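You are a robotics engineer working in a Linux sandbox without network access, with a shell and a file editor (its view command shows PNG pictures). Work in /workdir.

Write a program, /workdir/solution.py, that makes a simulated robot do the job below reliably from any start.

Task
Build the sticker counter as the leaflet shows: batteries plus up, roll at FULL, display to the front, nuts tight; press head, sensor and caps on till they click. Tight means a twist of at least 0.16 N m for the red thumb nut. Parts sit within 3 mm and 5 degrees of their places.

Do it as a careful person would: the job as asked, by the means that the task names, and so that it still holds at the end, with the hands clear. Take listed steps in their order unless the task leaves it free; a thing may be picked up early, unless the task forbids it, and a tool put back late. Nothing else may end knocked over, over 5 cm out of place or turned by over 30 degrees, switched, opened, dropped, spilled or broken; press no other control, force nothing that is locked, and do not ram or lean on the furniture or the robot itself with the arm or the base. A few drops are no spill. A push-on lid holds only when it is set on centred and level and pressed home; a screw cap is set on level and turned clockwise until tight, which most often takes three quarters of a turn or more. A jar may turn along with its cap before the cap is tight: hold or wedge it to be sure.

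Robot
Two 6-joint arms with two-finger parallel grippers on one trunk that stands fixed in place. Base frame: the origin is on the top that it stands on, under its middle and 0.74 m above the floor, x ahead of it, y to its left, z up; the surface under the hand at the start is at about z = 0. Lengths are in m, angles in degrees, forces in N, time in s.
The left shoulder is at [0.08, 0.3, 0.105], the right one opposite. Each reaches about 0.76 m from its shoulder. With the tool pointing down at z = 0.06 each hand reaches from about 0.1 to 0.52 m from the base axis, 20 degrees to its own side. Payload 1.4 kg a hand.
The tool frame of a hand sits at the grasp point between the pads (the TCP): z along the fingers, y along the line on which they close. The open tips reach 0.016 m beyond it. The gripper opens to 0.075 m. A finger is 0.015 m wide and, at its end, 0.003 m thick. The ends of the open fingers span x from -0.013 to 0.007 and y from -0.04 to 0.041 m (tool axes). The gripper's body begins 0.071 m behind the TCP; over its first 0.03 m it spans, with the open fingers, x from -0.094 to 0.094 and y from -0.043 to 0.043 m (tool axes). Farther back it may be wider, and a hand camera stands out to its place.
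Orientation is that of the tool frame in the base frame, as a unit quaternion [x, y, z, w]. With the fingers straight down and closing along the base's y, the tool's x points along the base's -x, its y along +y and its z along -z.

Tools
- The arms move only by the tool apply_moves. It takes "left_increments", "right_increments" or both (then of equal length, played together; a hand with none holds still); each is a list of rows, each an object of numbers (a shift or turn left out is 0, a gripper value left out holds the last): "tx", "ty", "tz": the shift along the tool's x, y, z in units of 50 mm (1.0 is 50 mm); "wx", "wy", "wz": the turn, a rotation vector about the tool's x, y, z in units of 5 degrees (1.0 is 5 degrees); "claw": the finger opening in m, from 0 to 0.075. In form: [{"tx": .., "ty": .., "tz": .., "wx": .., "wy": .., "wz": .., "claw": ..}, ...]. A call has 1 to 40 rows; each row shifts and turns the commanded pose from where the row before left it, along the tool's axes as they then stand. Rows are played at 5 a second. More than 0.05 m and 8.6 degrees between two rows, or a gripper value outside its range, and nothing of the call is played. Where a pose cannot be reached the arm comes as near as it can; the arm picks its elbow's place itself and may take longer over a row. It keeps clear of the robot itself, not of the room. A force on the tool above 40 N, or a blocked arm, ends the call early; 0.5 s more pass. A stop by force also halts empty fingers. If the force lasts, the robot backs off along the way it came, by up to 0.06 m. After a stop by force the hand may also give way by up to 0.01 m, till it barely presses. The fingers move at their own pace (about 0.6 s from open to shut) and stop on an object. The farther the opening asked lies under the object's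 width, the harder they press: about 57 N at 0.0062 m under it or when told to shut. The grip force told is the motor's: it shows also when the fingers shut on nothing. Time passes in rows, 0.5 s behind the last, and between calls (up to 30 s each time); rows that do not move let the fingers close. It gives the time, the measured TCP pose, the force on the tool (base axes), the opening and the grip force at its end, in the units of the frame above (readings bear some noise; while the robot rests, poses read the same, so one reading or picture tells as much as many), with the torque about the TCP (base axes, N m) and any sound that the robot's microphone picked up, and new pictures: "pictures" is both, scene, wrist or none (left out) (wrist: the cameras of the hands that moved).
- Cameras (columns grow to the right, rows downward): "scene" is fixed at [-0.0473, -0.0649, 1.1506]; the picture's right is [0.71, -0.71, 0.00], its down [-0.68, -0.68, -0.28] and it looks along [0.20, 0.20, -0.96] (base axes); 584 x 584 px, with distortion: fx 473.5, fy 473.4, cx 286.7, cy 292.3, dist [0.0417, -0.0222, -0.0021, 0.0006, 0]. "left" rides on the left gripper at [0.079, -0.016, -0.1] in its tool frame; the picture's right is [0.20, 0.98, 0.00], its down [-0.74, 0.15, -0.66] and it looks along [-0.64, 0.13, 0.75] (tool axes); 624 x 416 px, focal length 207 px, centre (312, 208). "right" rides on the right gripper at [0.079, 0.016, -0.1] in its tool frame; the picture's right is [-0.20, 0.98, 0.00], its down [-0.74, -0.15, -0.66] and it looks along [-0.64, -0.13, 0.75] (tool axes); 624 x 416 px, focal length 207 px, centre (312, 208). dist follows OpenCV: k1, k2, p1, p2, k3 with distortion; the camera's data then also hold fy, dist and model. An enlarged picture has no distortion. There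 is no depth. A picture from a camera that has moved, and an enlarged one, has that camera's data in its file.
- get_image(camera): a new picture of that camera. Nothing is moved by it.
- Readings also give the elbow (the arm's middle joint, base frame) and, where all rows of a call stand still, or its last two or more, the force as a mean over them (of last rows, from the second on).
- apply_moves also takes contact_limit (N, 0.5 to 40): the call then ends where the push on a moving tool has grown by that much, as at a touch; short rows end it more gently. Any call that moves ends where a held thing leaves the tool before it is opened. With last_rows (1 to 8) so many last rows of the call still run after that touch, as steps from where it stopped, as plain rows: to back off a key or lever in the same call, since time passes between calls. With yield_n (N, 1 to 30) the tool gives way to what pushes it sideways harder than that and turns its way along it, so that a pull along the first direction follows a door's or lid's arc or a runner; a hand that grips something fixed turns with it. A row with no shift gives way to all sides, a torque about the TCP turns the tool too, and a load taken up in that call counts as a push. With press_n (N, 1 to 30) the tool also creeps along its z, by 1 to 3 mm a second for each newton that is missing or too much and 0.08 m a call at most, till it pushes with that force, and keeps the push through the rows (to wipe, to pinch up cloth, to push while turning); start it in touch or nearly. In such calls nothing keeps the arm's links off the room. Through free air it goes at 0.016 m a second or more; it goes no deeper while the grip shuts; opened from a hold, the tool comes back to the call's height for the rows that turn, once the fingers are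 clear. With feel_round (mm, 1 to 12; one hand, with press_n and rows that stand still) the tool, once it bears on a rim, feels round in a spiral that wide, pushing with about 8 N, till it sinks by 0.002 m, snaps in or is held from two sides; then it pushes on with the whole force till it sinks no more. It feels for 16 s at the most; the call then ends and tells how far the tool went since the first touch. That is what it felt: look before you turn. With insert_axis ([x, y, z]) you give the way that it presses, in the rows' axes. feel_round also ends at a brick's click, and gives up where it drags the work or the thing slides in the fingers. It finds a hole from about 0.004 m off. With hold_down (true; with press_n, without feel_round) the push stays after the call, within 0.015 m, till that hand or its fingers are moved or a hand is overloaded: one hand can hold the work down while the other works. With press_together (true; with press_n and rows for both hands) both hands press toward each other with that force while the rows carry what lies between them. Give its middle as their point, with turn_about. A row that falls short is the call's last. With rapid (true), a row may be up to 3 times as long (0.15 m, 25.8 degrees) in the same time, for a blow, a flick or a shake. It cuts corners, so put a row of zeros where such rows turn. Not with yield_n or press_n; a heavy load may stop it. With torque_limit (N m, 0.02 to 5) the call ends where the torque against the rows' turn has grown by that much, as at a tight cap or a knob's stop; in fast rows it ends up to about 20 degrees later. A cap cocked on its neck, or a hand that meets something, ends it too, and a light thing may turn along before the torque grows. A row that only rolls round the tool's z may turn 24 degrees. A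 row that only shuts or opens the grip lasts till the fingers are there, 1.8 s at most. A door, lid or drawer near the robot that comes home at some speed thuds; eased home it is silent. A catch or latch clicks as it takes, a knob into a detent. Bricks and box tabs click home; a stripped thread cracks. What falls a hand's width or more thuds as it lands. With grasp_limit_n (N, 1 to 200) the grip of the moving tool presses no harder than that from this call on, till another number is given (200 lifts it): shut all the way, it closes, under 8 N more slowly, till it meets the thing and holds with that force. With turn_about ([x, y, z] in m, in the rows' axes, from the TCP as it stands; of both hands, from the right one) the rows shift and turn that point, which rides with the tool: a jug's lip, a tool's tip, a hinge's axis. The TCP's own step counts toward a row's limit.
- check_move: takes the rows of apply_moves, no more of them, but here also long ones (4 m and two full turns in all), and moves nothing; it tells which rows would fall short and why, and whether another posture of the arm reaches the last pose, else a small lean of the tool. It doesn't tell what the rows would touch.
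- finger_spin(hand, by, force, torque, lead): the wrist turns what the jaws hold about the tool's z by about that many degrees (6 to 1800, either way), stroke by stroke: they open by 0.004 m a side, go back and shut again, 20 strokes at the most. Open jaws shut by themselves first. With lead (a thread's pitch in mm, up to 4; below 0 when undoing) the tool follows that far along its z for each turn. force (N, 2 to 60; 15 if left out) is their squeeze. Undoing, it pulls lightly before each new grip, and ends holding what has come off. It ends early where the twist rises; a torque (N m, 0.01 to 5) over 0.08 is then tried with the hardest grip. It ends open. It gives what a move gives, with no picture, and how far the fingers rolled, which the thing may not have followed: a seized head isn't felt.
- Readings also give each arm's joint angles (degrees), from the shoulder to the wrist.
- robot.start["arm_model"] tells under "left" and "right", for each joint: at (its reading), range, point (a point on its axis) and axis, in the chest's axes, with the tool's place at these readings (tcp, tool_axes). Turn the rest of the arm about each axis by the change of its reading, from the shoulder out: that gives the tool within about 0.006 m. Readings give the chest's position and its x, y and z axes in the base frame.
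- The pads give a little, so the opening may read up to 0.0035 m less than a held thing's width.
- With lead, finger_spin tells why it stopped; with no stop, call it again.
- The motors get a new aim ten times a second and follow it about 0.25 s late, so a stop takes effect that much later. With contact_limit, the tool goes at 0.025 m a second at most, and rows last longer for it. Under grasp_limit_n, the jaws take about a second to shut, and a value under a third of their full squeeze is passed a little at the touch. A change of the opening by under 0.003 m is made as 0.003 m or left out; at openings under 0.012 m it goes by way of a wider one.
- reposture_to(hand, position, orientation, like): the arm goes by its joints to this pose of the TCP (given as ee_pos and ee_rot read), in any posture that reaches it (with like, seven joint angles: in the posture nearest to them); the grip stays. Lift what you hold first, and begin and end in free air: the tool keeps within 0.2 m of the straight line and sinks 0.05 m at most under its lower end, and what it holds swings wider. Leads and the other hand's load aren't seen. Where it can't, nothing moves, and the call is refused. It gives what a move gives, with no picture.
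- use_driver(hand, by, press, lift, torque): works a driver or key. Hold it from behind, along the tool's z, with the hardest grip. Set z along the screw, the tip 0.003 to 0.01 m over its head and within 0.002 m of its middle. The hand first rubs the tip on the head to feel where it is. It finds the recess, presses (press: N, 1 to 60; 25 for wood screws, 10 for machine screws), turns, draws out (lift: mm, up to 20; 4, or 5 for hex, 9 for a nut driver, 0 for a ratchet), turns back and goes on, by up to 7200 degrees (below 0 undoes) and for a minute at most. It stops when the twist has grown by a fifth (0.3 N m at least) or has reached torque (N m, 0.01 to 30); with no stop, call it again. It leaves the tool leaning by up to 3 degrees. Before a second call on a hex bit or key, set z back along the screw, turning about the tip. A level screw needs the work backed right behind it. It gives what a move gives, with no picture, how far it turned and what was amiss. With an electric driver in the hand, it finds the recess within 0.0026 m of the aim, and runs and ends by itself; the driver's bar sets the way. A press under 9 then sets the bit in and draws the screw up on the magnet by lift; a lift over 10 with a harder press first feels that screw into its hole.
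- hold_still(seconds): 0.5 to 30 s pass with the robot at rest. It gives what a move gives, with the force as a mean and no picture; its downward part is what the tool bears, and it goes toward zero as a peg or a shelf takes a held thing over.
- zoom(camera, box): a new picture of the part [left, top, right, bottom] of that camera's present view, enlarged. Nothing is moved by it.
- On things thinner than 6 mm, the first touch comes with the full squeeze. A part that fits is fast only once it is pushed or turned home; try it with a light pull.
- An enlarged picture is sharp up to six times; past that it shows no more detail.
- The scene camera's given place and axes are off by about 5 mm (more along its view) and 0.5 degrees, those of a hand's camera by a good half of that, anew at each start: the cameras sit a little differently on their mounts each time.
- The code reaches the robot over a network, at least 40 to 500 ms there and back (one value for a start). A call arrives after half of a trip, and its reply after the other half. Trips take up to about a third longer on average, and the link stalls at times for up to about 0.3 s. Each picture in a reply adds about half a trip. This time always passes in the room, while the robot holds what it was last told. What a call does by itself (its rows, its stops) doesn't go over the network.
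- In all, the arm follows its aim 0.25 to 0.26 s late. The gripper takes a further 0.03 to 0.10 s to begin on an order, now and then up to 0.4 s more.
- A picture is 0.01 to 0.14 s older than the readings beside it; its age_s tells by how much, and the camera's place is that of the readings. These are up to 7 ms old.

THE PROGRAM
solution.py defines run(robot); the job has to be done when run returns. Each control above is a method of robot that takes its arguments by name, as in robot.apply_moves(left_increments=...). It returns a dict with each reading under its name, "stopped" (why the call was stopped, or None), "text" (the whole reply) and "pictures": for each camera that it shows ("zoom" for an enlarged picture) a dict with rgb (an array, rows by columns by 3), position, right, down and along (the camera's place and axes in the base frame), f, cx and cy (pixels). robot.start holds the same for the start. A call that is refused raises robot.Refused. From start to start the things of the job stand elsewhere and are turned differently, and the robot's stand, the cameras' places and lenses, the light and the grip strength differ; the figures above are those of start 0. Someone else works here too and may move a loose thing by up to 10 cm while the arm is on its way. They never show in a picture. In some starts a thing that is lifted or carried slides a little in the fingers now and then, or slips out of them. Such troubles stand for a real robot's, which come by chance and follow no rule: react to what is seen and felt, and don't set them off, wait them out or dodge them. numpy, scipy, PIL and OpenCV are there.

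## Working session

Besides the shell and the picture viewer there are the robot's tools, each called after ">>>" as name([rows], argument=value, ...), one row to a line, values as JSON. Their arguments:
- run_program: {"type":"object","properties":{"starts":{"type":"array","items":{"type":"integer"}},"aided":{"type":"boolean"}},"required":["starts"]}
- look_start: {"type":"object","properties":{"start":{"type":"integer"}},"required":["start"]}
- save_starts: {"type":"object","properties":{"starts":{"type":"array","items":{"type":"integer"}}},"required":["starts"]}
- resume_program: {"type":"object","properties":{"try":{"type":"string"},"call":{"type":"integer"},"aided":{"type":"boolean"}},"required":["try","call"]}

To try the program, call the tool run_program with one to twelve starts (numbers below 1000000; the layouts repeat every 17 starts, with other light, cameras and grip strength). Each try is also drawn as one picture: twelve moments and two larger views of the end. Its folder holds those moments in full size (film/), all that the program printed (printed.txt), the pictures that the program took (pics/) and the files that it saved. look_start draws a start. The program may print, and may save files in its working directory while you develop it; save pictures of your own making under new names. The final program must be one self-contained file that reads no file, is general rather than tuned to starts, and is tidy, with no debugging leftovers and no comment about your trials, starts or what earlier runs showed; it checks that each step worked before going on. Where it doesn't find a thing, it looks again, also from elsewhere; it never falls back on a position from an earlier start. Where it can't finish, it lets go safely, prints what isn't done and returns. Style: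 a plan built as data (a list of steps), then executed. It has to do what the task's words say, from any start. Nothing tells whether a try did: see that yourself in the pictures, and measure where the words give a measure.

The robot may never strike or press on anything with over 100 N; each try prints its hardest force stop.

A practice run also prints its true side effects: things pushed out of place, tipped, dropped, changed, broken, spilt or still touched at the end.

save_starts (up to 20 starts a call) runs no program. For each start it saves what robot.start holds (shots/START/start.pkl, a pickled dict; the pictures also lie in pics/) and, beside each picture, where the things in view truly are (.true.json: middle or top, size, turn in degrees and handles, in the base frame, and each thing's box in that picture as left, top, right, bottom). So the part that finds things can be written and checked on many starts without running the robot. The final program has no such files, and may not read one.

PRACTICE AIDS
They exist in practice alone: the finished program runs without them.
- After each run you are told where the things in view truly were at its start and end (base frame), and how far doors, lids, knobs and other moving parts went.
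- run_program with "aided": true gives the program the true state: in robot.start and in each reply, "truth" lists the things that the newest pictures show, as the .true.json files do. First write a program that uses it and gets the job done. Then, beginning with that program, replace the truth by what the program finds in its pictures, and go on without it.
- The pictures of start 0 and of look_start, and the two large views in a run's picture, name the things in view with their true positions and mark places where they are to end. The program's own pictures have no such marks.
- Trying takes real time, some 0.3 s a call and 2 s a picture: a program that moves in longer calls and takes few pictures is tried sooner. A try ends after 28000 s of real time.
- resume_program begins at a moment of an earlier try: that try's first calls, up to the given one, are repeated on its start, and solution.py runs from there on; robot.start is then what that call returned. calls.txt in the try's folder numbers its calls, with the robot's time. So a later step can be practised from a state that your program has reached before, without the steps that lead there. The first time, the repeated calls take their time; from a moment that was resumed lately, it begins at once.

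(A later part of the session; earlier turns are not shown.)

```bash
cd /workdir && cat src/h_world.py src/i_plan.py
```

```text
# ---------------------------------------------------------------- what is known of the table

LEVELS = np.arange(0, 0.42, 0.01)
FAR = 0.04  # distances beyond this are all the same
OWN_GROUND = (MAP[..., 0] < 0.14) & (abs(MAP[..., 1]) < 0.42)


class Thing:
    """The base or a part.  While held it has a grip (its pose in the tool), once fitted a seat (on the base)."""

    def __init__(self, kind, T, score=1.0):
        self.kind, self.T, self.score = kind, T, score
        self.grip = self.stance = self.width = self.seat = None
        self.clicked = False
        self.model = BASE if kind == "base" else KINDS[kind].model
        self.radius, self.height = (0.16, 0.1) if kind == "base" else (KINDS[kind].radius * MM, KINDS[kind].height * MM)

    def box(self, margin):
        """The corners of a box around it."""
        r = self.radius + margin
        return put(self.T, grid([-r, r], [-r, r], [0, self.height]))

    def points(self):
        """Points all over it, in its own frame."""
        ticks = np.linspace(-self.radius, self.radius, 3 + 2 * int(self.radius / 0.008))
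        X = grid(ticks, ticks, np.linspace(0, self.height, 4))
        return X[distance_to(self.model, X) < 2 * MM]


def distance_to(model, X):
    return np.min([piece.distance(X) for piece in model if piece.planes is not None], 0)


class World:
    """The base and the parts, and maps of the table.

    bare: where it bears nothing but things of the kit; clutter: where small things of other kinds stand;
    roof: how high anything but the kit can reach;
    seen and empty: how well it was seen lately, and where nothing at all stood on it then.
    """

    def __init__(self):
        self.base, self.parts = None, []
        self.awkward = []  # poses of the tool in which a grasp failed
        self.bare, self.clutter = np.zeros((2, *MAP.shape[:2]), bool)
        self.roof = np.full(self.bare.shape, LEVELS[-1], np.float32)
        self.broad = self.top = self.room = self.seen = self.empty = None
        self.start_afresh()

    def start_afresh(self):
        self.seen, self.empty = np.zeros(self.bare.shape, np.float32), np.zeros(self.bare.shape, bool)

    def things(self, but=()):
        return [t for t in [self.base, *self.parts] if t is not None and t.grip is None and t not in but]

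    def screens(self, but=()):
        return [(t.model, t.T) for t in self.things(but)]

    def loose(self, kind=None):
        return [t for t in self.parts if t.seat is None and t.grip is None and kind in (None, t.kind)]

    def assembly(self):
        """The model of the base with all that is fitted to it."""
        return BASE + [Shifted(piece, part.seat[:3, 3]) for part in self.parts if part.seat is not None for piece in part.model]

    def move_base(self, T):
        self.base.T = upright(*T[:2, 3], 0, heading(T))
        for part in self.parts:
            if part.seat is not None:
                part.T = self.base.T @ part.seat

    def footprints(self, margin, z=0.003):
        """A map of where the known things are at the height z."""
        X, taken = MAP + z * UP, np.zeros(self.bare.shape, bool)
        for thing in self.things():
            near = cv2.circle(np.uint8(0 * taken), np.ravel(cell_of(thing.T[:3, 3]))[::-1].tolist(),
                              int((thing.radius + thing.height + margin) / CELL), 1, -1) > 0
            taken[near] |= distance_to(thing.model, put(inv(thing.T), X[near])) < margin
        return taken

    def admits(self, kind, T):
        """Whether a part can rest at T: on something, in nothing, and not where a fitted one of its kind is seen."""
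        middle, level = middle_of(kind, T), underside(kind, T)
        under = np.r_[middle[:2], level - 0.002] + circle(8) * 0.005
        borne = level < 0.01 or (np.min([distance_to(model, put(inv(P), under)) for model, P in self.screens()], 0) < 0.003).all()
        room = min(distance_to(model, put(inv(P), middle)) for model, P in [(STAND, np.eye(4)), *self.screens()])
        twin = any(part.kind == kind and part.seat is not None and norm(middle_of(kind, part.T) - middle) < part.radius + 0.02
                   for part in self.parts)
        return borne and room > 0.002 and not twin and not self.clutter[cell_of(middle)]

    def in_sight(self, eye):
        """Points of the table that are surely not hidden from an eye by anything but the kit."""
        X = square(0.25, 0.006) + eye * [1, 1, 0]
        sure = reach_to(X) < 0.39
        if self.top is not None:
            rays = X[:, None] + (eye - X)[:, None] * np.linspace(0, 0.6, 10)[:, None]
            sure |= (self.top[cell_of(rays)] <= rays[..., 2]).all(1) & opened(self.bare, 0.02)[cell_of(X)]
        return X[sure]

    def learn(self, views):
        """Notes where the views show bare table; the air that they see it through is empty."""
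        for view in views:
            like, weight = level_maps(view, ground(view, self.in_sight(view.T[:3, 3])), 0)
            through = (cv2.blur(like, (3, 3)) > 0.6) & (weight > 0.03)
            self.bare, self.empty, self.seen = self.bare | through, self.empty | through, np.maximum(self.seen, weight)
            through = cv2.erode(np.uint8(through), disc(CELL))
            foot = (view.T[1::-1, 3] - [MAP_Y[0], MAP_X[0]]) / CELL
            for z in LEVELS[LEVELS < 0.6 * view.T[2, 3]]:
                k = 1 - z / view.T[2, 3]
                free = cv2.warpAffine(through, np.c_[k * np.eye(2), (1 - k) * foot], self.bare.shape[::-1]) > 0
                self.roof[free] = np.minimum(self.roof[free], z)

    def chart(self):
        """Works out how far each point is from what is not of the kit.  Broad things may rise steeply away from the robot."""
        free = self.bare | self.footprints(0.012) | OWN_GROUND
        self.broad = fixtures(free)
        odd = opened(~(free | self.footprints(0.03)), 0.005)
        depth = np.ones(odd.shape) * self.broad
        for i in range(1, len(MAP_X)):
            depth[i] = self.broad[i] * (depth[i - 1] + CELL)
        self.top = np.minimum(self.roof, np.where(self.broad, 0.025 + 1.9 * depth, 0.065 * odd))
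        sideways = [cv2.distanceTransform(np.uint8(self.top[::2, ::2] <= z), cv2.DIST_L2, 5).clip(0, 99) * 2 * CELL - CELL
                    for z in LEVELS]
        self.room = np.array([np.min([np.hypot(sideways[j].clip(0, FAR), max(LEVELS[k] - LEVELS[j] - 0.005, 0))
                                      for j in range(max(k - 4, 0), k + 1)], 0) for k in range(len(LEVELS))], np.float32)

    def confirm(self):
        """Takes the ground under and behind the known things as bare."""
        self.bare |= self.footprints(0.012) | (self.footprints(0.03) & ~self.broad)

    def unexplained(self):
        """A map of where something stood lately that is neither a known thing nor a fixture."""
        stand = OWN_GROUND & ((MAP[..., 0] < 0.06) | (distance_to(STAND, MAP) < 0.015) | (reach_to(MAP) < 0.075))
        known = self.empty | self.broad | grown(self.clutter, 0.005) | stand | self.footprints(0.012)
        return opened(~known & (self.seen > 0.05), 0.003)

    def clearance(self, X, but=(), more=()):
        """How far the points X are from the room, the robot's stand, the things and more (model, pose) pairs."""
        shape, X = X.shape[:-1], X.reshape(-1, 3)
        x, y, z = X.T.copy()
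        if self.room is None:
            gap = np.minimum(z - 0.1, FAR)
        else:
            index = [z / LEVELS[1], (x - MAP_X[0]) / (2 * CELL), (y - MAP_Y[0]) / (2 * CELL)]
            gap = map_coordinates(self.room, index, order=1, mode="nearest").astype(float)
        for model, T in [(STAND, np.eye(4)), *self.screens(but), *more]:
            reach = reach_of(model) + FAR
            near = np.flatnonzero((abs(x - T[0, 3]) < reach) & (abs(y - T[1, 3]) < reach) & (z < T[2, 3] + reach))
            if len(near):
                gap[near] = np.minimum(gap[near], distance_to(model, put(inv(T), X[near])))
        return gap.reshape(shape)

# ---------------------------------------------------------------- planning routes and grasps

PINCH = np.array([0, 0, 10 * MM])  # where in the tool a part's axis passes
LEANS = np.array([0, 5, 10, 15, 20, 27, 35, 41, 47, 53, 59, -7, -15, -25, -31, -35, -42]) * DEG
YAWS = np.arange(-180, 180, 15) * DEG
PARK = (0.22, 0.31, 0.17, 0, 10)  # where the left hand waits (x, y, z in m, heading and lean in degrees)


def look_pose(side, x, y, z, yaw, lean):
    """A pose of the left hand, mirrored for the right one."""
    return pose(tool_rot(SIDE[side] * yaw * DEG, lean * DEG), (x, SIDE[side] * y, z))


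def arm_clearance(world, arm, q, X, but=(), idle=None, low=0.0):
    """How near the wrist and the tool's points X come to anything in each posture q; the fingertips may go lower by low.
    The other hand is at the pose idle, or else parked."""
    if idle is None:
        idle = look_pose("left" if arm.side == "right" else "right", *PARK)
    frames = arm.kinematics.frames(q)
    P = np.concatenate([put_each(frames[-1] @ arm.kinematics.turn, X), put_each(frames[3], WRIST)], -2)
    over_table = P[..., 2] + np.r_[low * (X[:, 2] > -0.03), np.zeros(len(WRIST))]
    return np.minimum(np.minimum(world.clearance(P, but, [(IDLE_HAND, idle)]), over_table).min(-1), body_gap(arm.side, q))


def can_stand(world, arm, T, gap):
    q = arm.kinematics.joints_for(T)
    return joint_margin(q) > 0 and arm_clearance(world, arm, q, hand_points(0)) > gap


def ways_out(kinematics, q):
    """Postures by which an arm can leave the posture q: raised at the shoulder, or moved up and outward."""
    T = kinematics.pose_at(q)
    out = unit((T[:3, 3] - shoulder(kinematics.side)) * [1, 1, 0])
    moved = [kinematics.joints_for(shifted(T, up * UP + far * out)) for up, far in ((0.08, 0), (0.05, 0.07), (0.12, 0.1))]
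    return [q - [0, by * DEG, 0, 0, 0, 0] for by in (0, 6, 12, 20, 30)] + [to if joint_margin(to) > 0 else q for to in moved]


def detours(kinematics, start, end):
    """Series of postures that an arm can pass between two, the plainest first."""
    leave, come = ways_out(kinematics, start), ways_out(kinematics, end)
    folded = np.r_[(start[0] + end[0]) / 2, np.array([-15, 105, 65, 0, 0]) * DEG]
    for middle in ([], [folded]):
        for a, b in ((0, 0), (1, 1), (2, 2), (0, 2), (2, 0), (3, 3), (1, 3), (3, 1), (4, 4),
                     (5, 5), (6, 2), (2, 6), (6, 6), (7, 7)):
            yield [leave[a], *middle, come[b]]
    dice = np.random.default_rng(0)
    for a, b in dice.integers(len(leave), size=(150, 2)):
        middle = leave[a] + dice.random(6) * (come[b] - leave[a]) + dice.normal(0, 10 * DEG, 6)
        if joint_margin(middle) > 0:
            yield [leave[a], middle, come[b]]


def route(world, arm, goal, width, idle):
    """Joint angles that lead the hand and its load to the goal, clear of all things."""
    start, end = arm.kinematics.joints_for(arm.T), arm.kinematics.joints_for(goal)
    X = np.r_[hand_points(max(width, arm.width)), put(arm.load.grip, arm.load.points()) if arm.load else np.zeros((0, 3))]
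    best = (np.inf, 1, None)
    for k, stops in enumerate(detours(arm.kinematics, start, end) if joint_margin(end) > 0 else ()):
        legs = [np.linspace(p, q, 1 + int(np.ceil(abs(q - p).max() / (2 * DEG))))[1:]
                for p, q in zip([start, *stops], [*stops, end])]
        joints = np.concatenate([[start], *legs])
        gone = np.r_[0, np.cumsum(norm(np.diff(forward(arm.side, joints)[:, :3, 3], axis=0)))]
        for stride in (5, 1):
            some = np.r_[0:len(joints) - 1:stride, -1]
            gap = arm_clearance(world, arm, joints[some], X, idle=idle)
            need = np.minimum(0.025, np.minimum(gap[0] + 0.2 * gone, gap[-1] + 0.2 * (gone[-1] - gone)) - 0.002)[some]
            danger = max(min(gap[0], gap[-1], 0.005) - gap.min() - 0.002, 0)
            lack = (need - gap).max() + 0.1 * (danger > 0) + danger
            if lack >= best[0]:
                break
        else:
            best = (lack, danger, joints)
        if best[0] <= 0.0001 * k:
            break
    note('   route', k, 'short %.1f ends %.1f %.1f' % (best[0] / MM, gap[0] / MM, gap[-1] / MM))
    if best[1] > 0:
        world.awkward.append(goal)
        raise Awkward("there is no clear way")
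    return best[2]


def tool_at(kind, T, spin, lean):
    """The pose of the tool that holds a part at T; spin and lean are its heading and its lean as the part has them."""
    R, (across, along) = tool_rot(spin, lean), abs(np.array([np.sin(lean), np.cos(lean)]))
    height = min(GRASPS[kind].tip + 6 * along + 6.3 * across, KINDS[kind].height - 2 * across**2)
    tool = T @ pose(R, (height if np.cos(lean) > 0 else KINDS[kind].height - height) * MM * UP - R @ PINCH)
    return shifted(tool, max(underside(kind, T) + 2 * MM - put(tool, FINGERTIPS)[:, 2].min(), 0) * UP)


def stance_costs(world, arm, poses, rise, width, but, least=1.5 * MM):
    """The cost of working at each tool pose and on the way up from it; infinite where that can't be done."""
    heights, X = np.linspace(0, rise, 2 + int(rise / 0.035)), hand_points(width)
    q = arm.kinematics.joints_for(np.stack([shifted(poses, height * UP) for height in heights], 1))
    margin, gap = joint_margin(q).min(1), np.zeros(len(poses))
    able = (margin > 2 * DEG) & (put_each(poses, X)[..., 2].min(1) > 0)
    if able.any():
        gap[able] = arm_clearance(world, arm, q[able], X, but, low=FAR).min(1)
    cost = (3 * ((0.014 - gap).clip(0) / 0.01) ** 2 + ((10 * DEG - margin).clip(0) / (7 * DEG)) ** 2
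            + ((q[:, 0, 2] - 137 * DEG).clip(0) / (3 * DEG)) ** 2
            + (q[:, 0, 4] / (35 * DEG)) ** 2 + (q[:, 0, 5] / (160 * DEG)) ** 2
            + sum(6 * np.exp(-(((poses - T)[:, :2] / [0.5, 0.5, 0.5, 0.03]) ** 2).sum((1, 2))) for T in world.awkward))
    return np.where(able & (gap > least), cost, np.inf)


def width_of(kind, face):
    widths = GRASPS[kind].widths
    return widths[face % len(widths)] * MM


def lift_of(kind, T):
    """How far the hand goes straight down to a part at T, and up again; from the base, the part has to clear the spindles."""
    if not stands(T):
        return 0.04 + underside(kind, T) / 2
    return max((KINDS[kind].height - GRASPS[kind].tip + 15) * MM, 0.035, (0.108 - T[2, 3]) * (T[2, 3] > 0.012))


def slack_of(kind, T):
    """How far askew a part may be put down and still fall into the pose T."""
    half = half_size(kind)
    return min(0.6 * np.arctan2(half[1], half[2]), 20 * DEG) if abs(T[2, 2]) > 0.5 else 20 * DEG


# A way to hold a part at the pose rest: the arm's number, the face of the part that the hand heads for and the hand's
# lean; slack: by how much the lean of the grip in which the part comes may differ; width: the part's between the
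# fingers; opening: that of the fingers round it; tool: the tool's pose on the part.
STANCE = np.dtype([("cost", float), ("arm", int), ("face", int), ("lean", float), ("slack", float), ("width", float),
                   ("opening", float), ("rest", float, (4, 4)), ("tool", float, (4, 4))])


def stances(world, arms, part, T, rise=None):
    """The good ways to hold a part that rests at T or, with a rise, is fitted there: the best for each arm, face and lean."""
    kind, up, found = part.kind, T[2, :3], []
    if kind in BOXES:
        choices = [(face, [face * np.pi / 2]) for face in range(4)]
    else:
        choices = [(0, YAWS)] if abs(up[2]) > 0.97 else [(0, [np.arctan2(up[1], up[0]) + turn]) for turn in (0, np.pi)]
    for face, spins in choices:
        ahead, across, _ = up @ rot(UP * spins[0])
        if abs(across) > 0.25:
            continue
        leans = LEANS if rise is None else LEANS[abs(LEANS) < 48 * DEG]
        own_leans = wrap(leans - np.arctan2(ahead * (len(spins) == 1), up[2]))
        poses = np.array([[tool_at(kind, T, spin, lean) for spin in spins] for lean in own_leans])
        width, slack = width_of(kind, face), slack_of(kind, T) if rise is None else 0
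        opening = min(width + (PLAY if rise is None else RELEASE), 0.075)
        for a, arm in enumerate(arms):
            costs = stance_costs(world, arm, np.concatenate(poses), rise or lift_of(kind, T), opening, [part])
            costs = costs.reshape(len(leans), -1) + (leans[:, None] / (50 * DEG if rise is None else 12 * DEG)) ** 2
            found += [(cost.min(), a, face, lean, slack, width, opening, T, inv(T) @ tools[cost.argmin()])
                      for cost, lean, tools in zip(costs, own_leans, poses) if np.isfinite(cost.min())]
    return np.array(found, STANCE).view(np.recarray)


def cramped_stances(world, arms, part):
    """Ways to get hold of a part that is hemmed in, the best first: by any two sides, near its top, also off its middle."""
    kind, T, found = part.kind, part.T, []
    middle, top = middle_of(kind, T), extent(kind, T, UP)
    any_way = kind not in BOXES and abs(T[2, 2]) > 0.9
    axis = T[:3, 2 if abs(T[2, 2]) < 0.5 else 0]
    for yaw in YAWS if any_way else np.arctan2(axis[1], axis[0]) + np.arange(4) * np.pi / 2:
        ahead, across = rot(UP * yaw).T[:2]
        width = width_of(kind, 0) if any_way else 2 * extent(kind, T, across)
        flank = kind not in BOXES and abs(ahead @ T[:3, 2]) > 0.7
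        slide = 0.6 * extent(kind, T, ahead) * (flank or kind in BOXES)
        pinch = middle + UP * max(min(3 * MM, top) if flank else top - 4 * MM, 8 * MM - top)
        choices = grid(np.unique([-slide, 0, slide]), np.array([0, 15, 30, 45, -15, -30]) * DEG)
        poses = np.array([pose(tool_rot(yaw, lean), pinch + by * ahead - tool_rot(yaw, lean) @ PINCH) for by, lean in choices])
        for a, arm in enumerate(arms if width < 0.068 else ()):
            costs = stance_costs(world, arm, poses, lift_of(kind, T), width + RELEASE, [part], -2 * MM)
            costs += ((choices / [0.03, 50 * DEG]) ** 2).sum(1)
            if np.isfinite(costs.min()):
                found.append((costs.min(), a, -1, 0, 0, width, width + RELEASE, T, inv(T) @ poses[costs.argmin()]))
    return np.array(sorted(found, key=lambda stance: stance[0]), STANCE).view(np.recarray)


def joined(lists):
    return np.concatenate([np.zeros(0, STANCE), *lists]).view(np.recarray)


Carry = namedtuple("Carry", "cost start end")


def best_carry(starts, ends):
    if not len(starts) or not len(ends):
        return Carry(np.inf, None, None)
    askew = abs(wrap(starts.lean[:, None] - ends.lean)) / (ends.slack + 2 * DEG)
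    fits = (starts.arm[:, None] == ends.arm) & (starts.face[:, None] == ends.face) & (askew <= 1)
    cost = np.where(fits, starts.cost[:, None] + ends.cost + 3 * askew, np.inf)
    i, j = np.unravel_index(cost.argmin(), cost.shape)
    return Carry(cost[i, j], starts[i], ends[j])


def free_spots(world, part, goal, count):
    """Roomy places on the table that the arm nearest to the part and the one nearest to its goal reach well."""
    X = grid(np.arange(0.1, 0.56, 0.01), np.arange(-0.6, 0.6, 0.01), [0.008])
    radius = part.radius if stands(part.T) else max(half_size(part.kind))
    around = X[:, None] + np.r_[circle(12) * (radius + 0.005), circle(6) * radius / 2]
    room = world.clearance(around, [part]).min(1)
    merit = np.where((room > 0.012) & world.bare[cell_of(around)].all(1), room, -np.inf)
    for end, easy in ((part.T, 0.42), (goal, 0.36)):
        out = norm((X - shoulder("left" if end[1, 3] > 0 else "right"))[:, :2])
        merit -= 0.25 * ((out - easy).clip(0) + (0.22 - out).clip(0)) + 0.01 * norm(X - end[:3, 3])
    for _ in range(count):
        spot = X[merit.argmax()]
        if np.isfinite(merit.max()):
            yield spot * [1, 1, 0]
        merit[norm(X - spot) < 0.05] = -np.inf


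def halts(world, arms, part, goal, tipped):
    """The stances at places on the table where a part can be put down on its way: standing or, if tipped, lying too."""
    poses = [T for k, spot in enumerate(free_spots(world, part, goal, 6))
             for way in rests(part.kind, spot, 30, 5 * (tipped and k < 2 and part.kind not in DISCS))
             for T in way if T[2, 2] > -0.5]
    return [halt for halt in (stances(world, arms, part, T) for T in poses) if len(halt)]


def carry_aside(world, arms, part, start):
    """The carry that takes a part to a free spot as it lies."""
    poses = np.array([settled(part.kind, upright(0, 0, 0, yaw) @ start.rest, spot)
                      for spot in free_spots(world, part, world.base.T, 4) for yaw in YAWS[::2]])
    if not len(poses):
        return Carry(np.inf, None, None)
    costs = stance_costs(world, arms[start.arm], poses @ start.tool, lift_of(part.kind, poses[0]), start.opening, [part])
    end = joined([[start]])[0]
    end.rest, end.slack = poses[costs.argmin()], 20 * DEG
    return Carry(start.cost + costs.min(), start, end)


def plan_carry(world, arms, part, goal, rise):
    """The first carry of the best series that takes a part to its goal, however it lies."""
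    ways = [part.T]
    if part.kind in TUBES and not stands(part.T):
        ways.append(overturned(part.kind, part.T))
    starts, last = joined(stances(world, arms, part, T) for T in ways), stances(world, arms, part, goal, rise)
    best = best_carry(starts, last)
    note('   direct %.1f' % best.cost, len(starts), len(last))
    for tipped in (False, True)[:1 + (not stands(part.T))]:
        if best.cost > (30 if tipped else 6) and len(starts) and len(last):
            stops, ends = halts(world, arms, part, goal, tipped), last
            for _ in range(1 + (not stands(part.T)) + tipped):
                onward = [halt.copy() for halt in stops]
                for halt in onward:
                    halt.cost += 3 + best_carry(halt, ends).cost
                ends = joined([last] + [halt[np.isfinite(halt.cost)] for halt in onward])
            best = best_carry(starts, ends)
    if np.isinf(best.cost) and len(last):
        aside = [carry_aside(world, arms, part, start) for start in cramped_stances(world, arms, part)[:4]]
        best = min([best, *aside], key=lambda carry: carry.cost)
    if np.isinf(best.cost):
        raise DeadEnd(f"no hand can bring the {part.kind} to its place")
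    note('   chosen %.1f' % best.cost, *[f'{arms[s.arm].side} f{s.face} {heading(s.rest @ s.tool) / DEG:.0f} {s.lean / DEG:.0f}' for s in best[1:]], best.end.rest[:3, 3] / MM, best.end.rest[:3, 2])
    return best


def plan_unload(world, arms, arm):
    """The stance in which a held part is best put down, which may be where it was picked up."""
    part, origin = arm.load, arm.load.stance.rest
    from_table = underside(part.kind, origin) < 0.01 and world.bare[cell_of(origin[:3, 3])]
    back = [stances(world, arms, part, origin)] if from_table else []
    held = joined([[part.stance]])
    held.lean = np.arctan2(-part.grip[0, 2], -part.grip[2, 2])
    for tipped in (False, True) if part.stance.face >= 0 else ():
        ends = joined(back + halts(world, arms, part, world.base.T, tipped))
        ends.cost += 15 * norm(ends.rest[:, :2, 3] - arm.T[:2, 3])
        best = best_carry(held, ends)
        if np.isfinite(best.cost):
            return best.end
    aside = carry_aside(world, arms, part, part.stance)
    if np.isinf(aside.cost):
        raise Setback(f"there is no place to put the {part.kind} down")
    return aside.end


def plan_strokes(world, arms, nut, T):
    """The arm and the lean that turn a nut at T farthest in one go, and the headings on the way, clockwise."""
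    runs = []
    for arm, lean in itertools.product(arms, LEANS[:8]):
        out = T[:3, 3] - shoulder(arm.side)
        yaws = np.arctan2(out[1], out[0]) - heading(T) + np.arange(112, -113, -8) * DEG
        poses = np.array([tool_at("nut", T, yaw, lean) for yaw in yaws])
        able = stance_costs(world, arm, poses, 0.03, width_of("nut", 0) + RELEASE, [nut]) < 6
        runs += [(arm, lean, yaws[list(run)]) for ok, run in itertools.groupby(range(len(yaws)), lambda k: able[k]) if ok]
    runs = [run for run in runs if len(run[2]) > 4]
    if not runs:
        raise Setback("no hand can turn the nut")
    return max(runs, key=lambda run: np.ptp(run[2]) * (1 - run[1]))


def viewpoint(world, arms, place, radius, along=None):
    """An arm and a tool pose that give a good look at a place, if asked along a given direction or against it."""
    best = (np.inf, None, None)
    choices = grid(YAWS, np.array([0, 15, 30]) * DEG, [-0.03, 0.03, 0.09, 0.16], [0.11, 0.15, 0.19])
    poses = np.array([pose(tool_rot(yaw, lean), place * [1, 1, 0] + rot(UP * yaw) @ [-back, 0, z])
                      for yaw, lean, back, z in choices])
    for arm in (arm for arm in arms if arm.load is None):
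        eyes, q = poses @ arm.kinematics.mount, arm.kinematics.joints_for(poses)
        sight = place - eyes[:, :3, 3]
        X = put_each(np.linalg.inv(eyes), np.r_[[place], place + radius * grid(*[[-1, 1]] * 3)])
        shown = arm.lens.inside(arm.lens.pixels(X), 10)
        able = shown[:, 0] & (X[:, 0, 1] < 0.02 * X[:, 0, 2]) & (joint_margin(q) > 4 * DEG)
        if able.any():
            rays = place - np.linspace(0.04, 0.12, 9)[:, None] * unit(sight)[:, None]
            cost = norm(sight) / 0.04 + (sight[:, :2] ** 2).sum(1) / sight[:, 2] ** 2 + 6 * (~shown).mean(1)
            cost += 4 * (world.clearance(rays).min(1) < 0.003) + (0 if along is None else 12 * (1 - abs(unit(sight) @ along)))
            able[able] = arm_clearance(world, arm, q[able], hand_points(0)) > 0.025
            k = np.where(able, cost, np.inf).argmin()
            if able[k] and cost[k] < best[0]:
                best = (cost[k], arm, poses[k])
    return best[1:]
```

```bash
cd /workdir && cat src/j_eyes.py; cat runs/032_start89/printed.txt
```

```text
# ---------------------------------------------------------------- looking round

# Where the left hand looks from (x, y, z in m, heading and lean in degrees); the right one mirrors it.
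LOOKS = [(0.26, 0.30, 0.16, 75, 0), (0.245, 0.31, 0.15, 110, 0), (0.30, 0.30, 0.155, 20, 0), (0.40, 0.29, 0.16, 15, 15),
         (0.38, 0.17, 0.155, -15, 15), (0.27, 0.24, 0.16, -35, 0), (0.26, 0.07, 0.16, -55, 8), (0.22, 0.20, 0.16, -95, 0)]
FIND_ORDER = ("platter", "flange", "roll", "head", "sensor", "nut", "battery", "core", "bush", "cap", "roller")
LIKELY, SURE = 0.33, 0.62  # scores of a part seen from afar
SHELVES = (0.02, 0.036, 0.073, 0.004)  # where a part can land: on the plate, a platter or flange in place, or a loose one


def display_evidence(head, view):
    """Above 0 if the view shows the head's display on its -y face, below 0 if on the other."""
    eye = put(inv(head.T), view.T[:3, 3])
    side = np.sign(eye[1])
    tones = []
    for low, high in ((42, 54), (8, 28)):
        X = put(head.T, grid(np.linspace(-17, 17, 12), [15.5 * side], np.linspace(low, high, 5)) * MM)
        X = X[view.shows(X)]
        if len(X) < 25:
            return 0.0
        colour = np.log(view.sample(view.project(X)[None])[0] + 4)
        tones.append(np.median(colour[:, 1] - colour[:, 2]))
    sight = eye - [0, 0.0155 * side, 0.048]
    pixels = 0.02 * view.f / norm(sight) * abs(unit(sight)[1])
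    note('   display', view.arm.side, side, '%.2f px %.0f' % (tones[0] - tones[1], pixels))
    return -side * np.clip((tones[0] - tones[1] - 0.1) / 0.08, -1, 1) * np.clip((pixels - 4) / 10, 0, 2)


class Eyes:
    """Moves the hands about and keeps the world up to date with what their cameras see."""

    def __init__(self, robot):
        self.arms = [Arm(robot, side) for side in SIDE]
        self.world = World()
        self.leads, self.mistaken, self.last_seen = {}, [], {}
        self.upset = False  # whether the part that is sought may have fallen over

    def travel(self, arm, goal, width=None):
        """Takes a hand to a pose; the other one first gets out of the way."""
        other = next(a for a in self.arms if a is not arm)
        for mover, idle, to, claw in ((other, arm, look_pose(other.side, *PARK), 0.0), (arm, other, goal, width)):
            if mover is arm or norm(mover.T[:3, 3] - to[:3, 3]) > 0.03:
                joints = route(self.world, mover, to, claw or 0.0, idle.T)
                mover.way_in = to[:3, 3]
                if not mover.follow(joints, 0.025 if mover.load else 0.04, claw=claw):
                    raise Setback(f"the {mover.side} arm was stopped on its way")

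    def picture(self, arm, around=None):
        view = arm.picture(around)
        view.white = table_colour(view, self.world.screens(), arm.white)
        return view

    def sweep(self):
        """Whole views of the empty hands from all the lookouts that are clear."""
        views = []
        for arm, look in itertools.product(self.arms, LOOKS):
            T = look_pose(arm.side, *look)
            if arm.load is None and can_stand(self.world, arm, T, 0.012):
                self.travel(arm, T, 0.0)
                views.append(self.picture(arm))
        return views

    def find_mounts(self):
        """Measures where each camera sits on its hand."""
        for arm in self.arms:
            best = (0, arm.kinematics.mount)
            for look in (LOOKS[2], LOOKS[5], LOOKS[0], LOOKS[7]):
                self.travel(arm, look_pose(arm.side, *look), 0.075)
                view = arm.picture(put(arm.T, grid([0.0], [-0.056, 0.056], [-0.03, 0.025])))
                view.screens = []
                best = max(best, (fit_mount(arm.kinematics, view, arm.width), arm.kinematics.mount), key=lambda b: b[0])
                note('   mount', arm.side, '%.2f' % best[0], (arm.kinematics.mount - arm.kinematics.told_mount)[:3, 3] / MM)
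                if best[0] > 0.8:
                    break
            arm.kinematics.mount = best[1]

    def calibrate(self, views):
        """Finds the base, and with it as the landmark how the arms' readings err."""
        guess = guess_base(views)
        near = [view for view in views if len(outline(BASE, guess, view).X) > 60]
        ways = [(T, [search_base(view, T) for view in near]) for T in (guess, guess @ upright(0, 0, 0, np.pi))]
        T, fits = max(ways, key=lambda way: sum(fit.support * fit.count for fit in way[1]))
        base = Thing("base", T)
        for _ in range(3):
            sightings = [sighting(view.arm.kinematics, view, base, fit, spread(0.1, 0.2))
                         for view, fit in zip(near, fits) if fit.support > 0.5 and fit.count > 50]
            if len({s.kinematics for s in sightings}) < 2:
                raise Setback("the base was not seen with both hands")
            adjust(sightings, 8)
            for view in views:
                view.T = view.arm.kinematics.camera(view)
            near, fits = views, [fit_edges(BASE, base.T, [view], spread(2, 10), (8, 4, 2, 1)) for view in views]
        note('   base', base.T[:2, 3] / MM, heading(base.T) / DEG, ''.join(s.kinematics.side[0] for s in sightings))
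        self.world.base = base
        for arm in self.arms:
            own = [view for view in views if view.arm is arm]
            arm.white = np.median([table_colour(view, self.world.screens()) for view in own], 0)
            for view in own:
                view.white = table_colour(view, self.world.screens(), arm.white)

    def survey(self):
        """Measures the arms and finds the base and the parts."""
        self.world, self.mistaken = World(), []
        self.find_mounts()
        views = self.sweep()
        self.calibrate(views)
        self.world.learn(views)
        if self.take_stock(views, FIND_ORDER, 10):
            self.world.clutter = self.world.unexplained() & ~self.world.bare

    def find_base(self):
        """Looks all round for a base that has been moved."""
        world, views = self.world, self.sweep()
        guess = guess_base(views)
        fits = [fit_edges(world.assembly(), T, views, spread([0.3, 0.3, 4], [20, 20, 2]), (16, 8, 4, 2, 1))
                for T in (world.base.T, guess, guess @ upright(0, 0, 0, np.pi))]
        fit = max(fits, key=lambda fit: fit.support)
        note('   find base', [round(f.support, 2) for f in fits], fit.T[:3, 3] / MM, heading(fit.T) / DEG)
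        if fit.support < 0.3:
            raise Setback("the base was not found")
        world.move_base(fit.T)
        world.learn(views)
        world.chart()

    def missing(self, kinds):
        return [kind for kind in kinds for _ in range(KINDS[kind].count - sum(p.kind == kind for p in self.world.parts))]

    def chance(self, level):
        """A map of how likely a part that is not known yet rests at a level."""
        world = self.world
        chance = (reach_to(MAP) < 0.7) & (MAP[..., 0] > 0) & ~world.clutter & ~world.footprints(0.003, level + 0.004)
        return chance * (opened(world.footprints(0.002, level - 0.002), 0.012) if level
                         else np.where(grown(~world.broad, 0.005), 1, 0.3))

    def detect(self, kinds, views, newest, place=None):
        """Adds the missing parts that the newest views suggest, or that are near a place, if all the views bear it out."""
        world, falls = self.world, 3 * self.upset
        for kind, wanted in Counter(self.missing(kinds)).items():
            guesses = self.leads.pop(kind, [])
            if place is not None:
                guesses.append(appraise(kind, rests(kind, place, 10, falls), newest[-1:], world.screens(), 0.03))
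            for level in (0.0, *SHELVES) if self.upset else (0.0,):
                chance = self.chance(level)
                for tipped in (False, True)[:1 + self.upset] if newest and chance.any() else ():
                    for k, spot in enumerate(proposals(kind, newest, world.unexplained(), chance, level, tipped)):
                        sure = [middle_of(kind, guess.T) for guess in guesses if guess.score > SURE]
                        if k > 2 * wanted and len(sure) >= wanted:
                            break
                        if all(norm((spot - middle)[:2]) > (KINDS[kind].radius + 10) * MM for middle in sure):
                            guesses.append(appraise(kind, rests(kind, spot, 10, falls * tipped)[tipped:], views, world.screens()))
            for guess in sorted((guess for guess in guesses if guess.score > LIKELY), key=lambda guess: -guess.score):
                middle = middle_of(kind, guess.T)
                if kind not in self.missing(kinds):
                    self.leads.setdefault(kind, []).append(guess)
                elif world.admits(kind, guess.T) and not any(kind == k and norm(middle - p) < 0.018 for k, p in self.mistaken):
                    world.parts.append(Thing(kind, guess.T, guess.score * (0.5 if self.upset else 1)))
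                    note('   found', kind, middle / MM, guess.T[:3, 2], '%.2f' % guess.score)
        world.chart()

    def look_at(self, place, radius, along=None):
        """A whole and an enlarged view of a place from near by; none if no hand gets there."""
        arm, T = viewpoint(self.world, self.arms, place, radius / 2, along)
        note('   look at', place / MM, arm and arm.side)
        if arm is None:
            return []
        self.travel(arm, T, 0.0)
        views = [self.picture(arm), self.picture(arm, place + radius * grid(*[[-0.8, 0.8]] * 3))]
        self.world.learn(views[:1])
        return views

    def inspect(self, part):
        """Takes a close look at a doubtful part, at a fallen one from two sides, and forgets it if it isn't there."""
        world, kind, middle = self.world, part.kind, middle_of(part.kind, part.T)
        views, T, along, fallen = [], part.T, None, self.upset or not stands(part.T)
        for _ in range(1 + fallen):
            views += self.look_at(middle_of(kind, T), max(part.radius, part.height / 3) + 0.035, along)
            place = np.r_[middle_of(kind, T)[:2], round(underside(kind, T), 3)]
            ways = [[T], *rests(kind, place, 10, 5 * fallen)]
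            score, support, T = appraise(kind, ways, views[1::2], world.screens([part]), 0.015)
            note('   inspect', kind, middle / MM, '%.2f -> %.2f sup %.2f' % (part.score, score, support), (middle_of(kind, T) - middle) / MM, T[:3, 2])
            for view in views[-1:]: dev.show(view, [(part.model, T)])
            there = (score > 0.4 and support > 0.5) if fallen else (score > 0.5 or (score > 0.2 and support > 0.5))
            if not there:
                break
            along = unit(np.cross(UP, middle - views[0].T[:3, 3]))
        world.parts.remove(part)
        if there and world.admits(kind, T):
            part.T, part.score = T, 1.0
            world.parts.append(part)
            if fallen and kind not in TUBES + DISCS:
                self.find_ends(part, views[1::2])
        else:
            self.mistaken.append((kind, middle))
        return views

    def take_stock(self, views, kinds, looks):
        """Finds the parts of some kinds in the views and, if need be, by so many more looks at what is unexplained or unseen."""
        world, newest, place = self.world, views, None
        untried = (reach_to(MAP) < 0.66) & (reach_to(MAP) > 0.08) & (MAP[..., 0] > 0.05)
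        self.leads = {}
        world.chart()
        while looks >= 0:
            self.detect(kinds, views, newest, place)
            doubtful = [part for part in world.loose() if part.score < SURE]
            newest, place = [view for part in doubtful for view in self.inspect(part)], None
            views, looks = views + newest, looks - (0.5 if doubtful else 1)
            if not self.missing(kinds):
                break
            if not doubtful and looks >= 0:
                while not newest and untried.any():
                    unseen = (0.1 + (~world.bare & grown(world.bare, 0.025))) * (1.02 - world.seen) ** 2
                    unseen *= np.where(world.broad, 0.1, 1)
                    interest = (cv2.GaussianBlur(0.1 * unseen, (0, 0), 0.015 / CELL)
                                + cv2.GaussianBlur(np.float32(world.unexplained()), (0, 0), 0.005 / CELL) * (0.8 - reach_to(MAP)))
                    place = MAP[np.unravel_index((interest * untried).argmax(), interest.shape)]
                    untried &= norm(MAP - place) > 0.05
                    newest = self.look_at(place + 0.02 * UP, 0.07)
                views, looks = views + newest, looks if newest else -1
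        world.chart()
        world.confirm()
        for head in world.loose("head") if "head" in kinds else ():
            self.find_display(head, views)
        return not self.missing(kinds)

    def search(self, kind):
        """Looks for a part that has gone astray: round the place where it was last, then everywhere."""
        self.world.start_afresh()
        self.mistaken = []
        views = [view for along in (None, *np.eye(3)[:2]) if kind in self.last_seen
                 for view in self.look_at(self.last_seen[kind] * [1, 1, 0] + 0.02 * UP, 0.11, along)]
        if not (views and self.take_stock(views, [kind], 1)):
            more, self.upset = self.sweep(), kind in self.last_seen
            self.world.learn(more)
            self.take_stock(views + more, [kind], 10)

    def find_ends(self, part, views):
        """Turns the frame of a part that has fallen so that its ends are the right way round."""
        others = self.world.screens([part])
        evidence = sum(end_evidence(part.kind, part.T, view, others) for view in views)
        if abs(evidence) < 0.15:
            along = None if abs(part.T[2, 2]) > 0.5 else part.T[:3, 2]
            for view in self.look_at(middle_of(part.kind, part.T), max(half_size(part.kind)) + 0.02, along)[1:]:
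                evidence += end_evidence(part.kind, part.T, view, others)
        if evidence < -0.05 * part.T[2, 2]:
            part.T = overturned(part.kind, part.T)

    def find_display(self, head, views):
        """Turns the frame of a standing head so that its display is on the -y face."""
        if not stands(head.T):
            return
        evidence = sum(display_evidence(head, view) for view in views)
        if abs(evidence) < 1:
            evidence += sum(display_evidence(head, view) for view in self.look_at(put(head.T, UP * 0.04), 0.05, head.T[:3, 1]))
        if evidence < 0:
            head.T = head.T @ upright(0, 0, 0, np.pi)
        note('   head', head.T[:2, 3] / MM, heading(head.T) / DEG, 'evidence %.1f' % evidence)
battery 1: done
battery 2: done
sensor: done
head: done
bush 1: done
bush 2: the bush slipped out of the fingers
bush 2: done
platter 1: done
platter 2: done
full roll: the roll slipped out of the fingers
full roll: no roll was found
full roll: no roll was found
full roll: no roll was found
full roll: no roll was found
Not done: full roll, empty core, flange 1, flange 2, nut 1, nut 2, roller 1, roller 2, roller 3, cap 1, cap 2, cap 3
```

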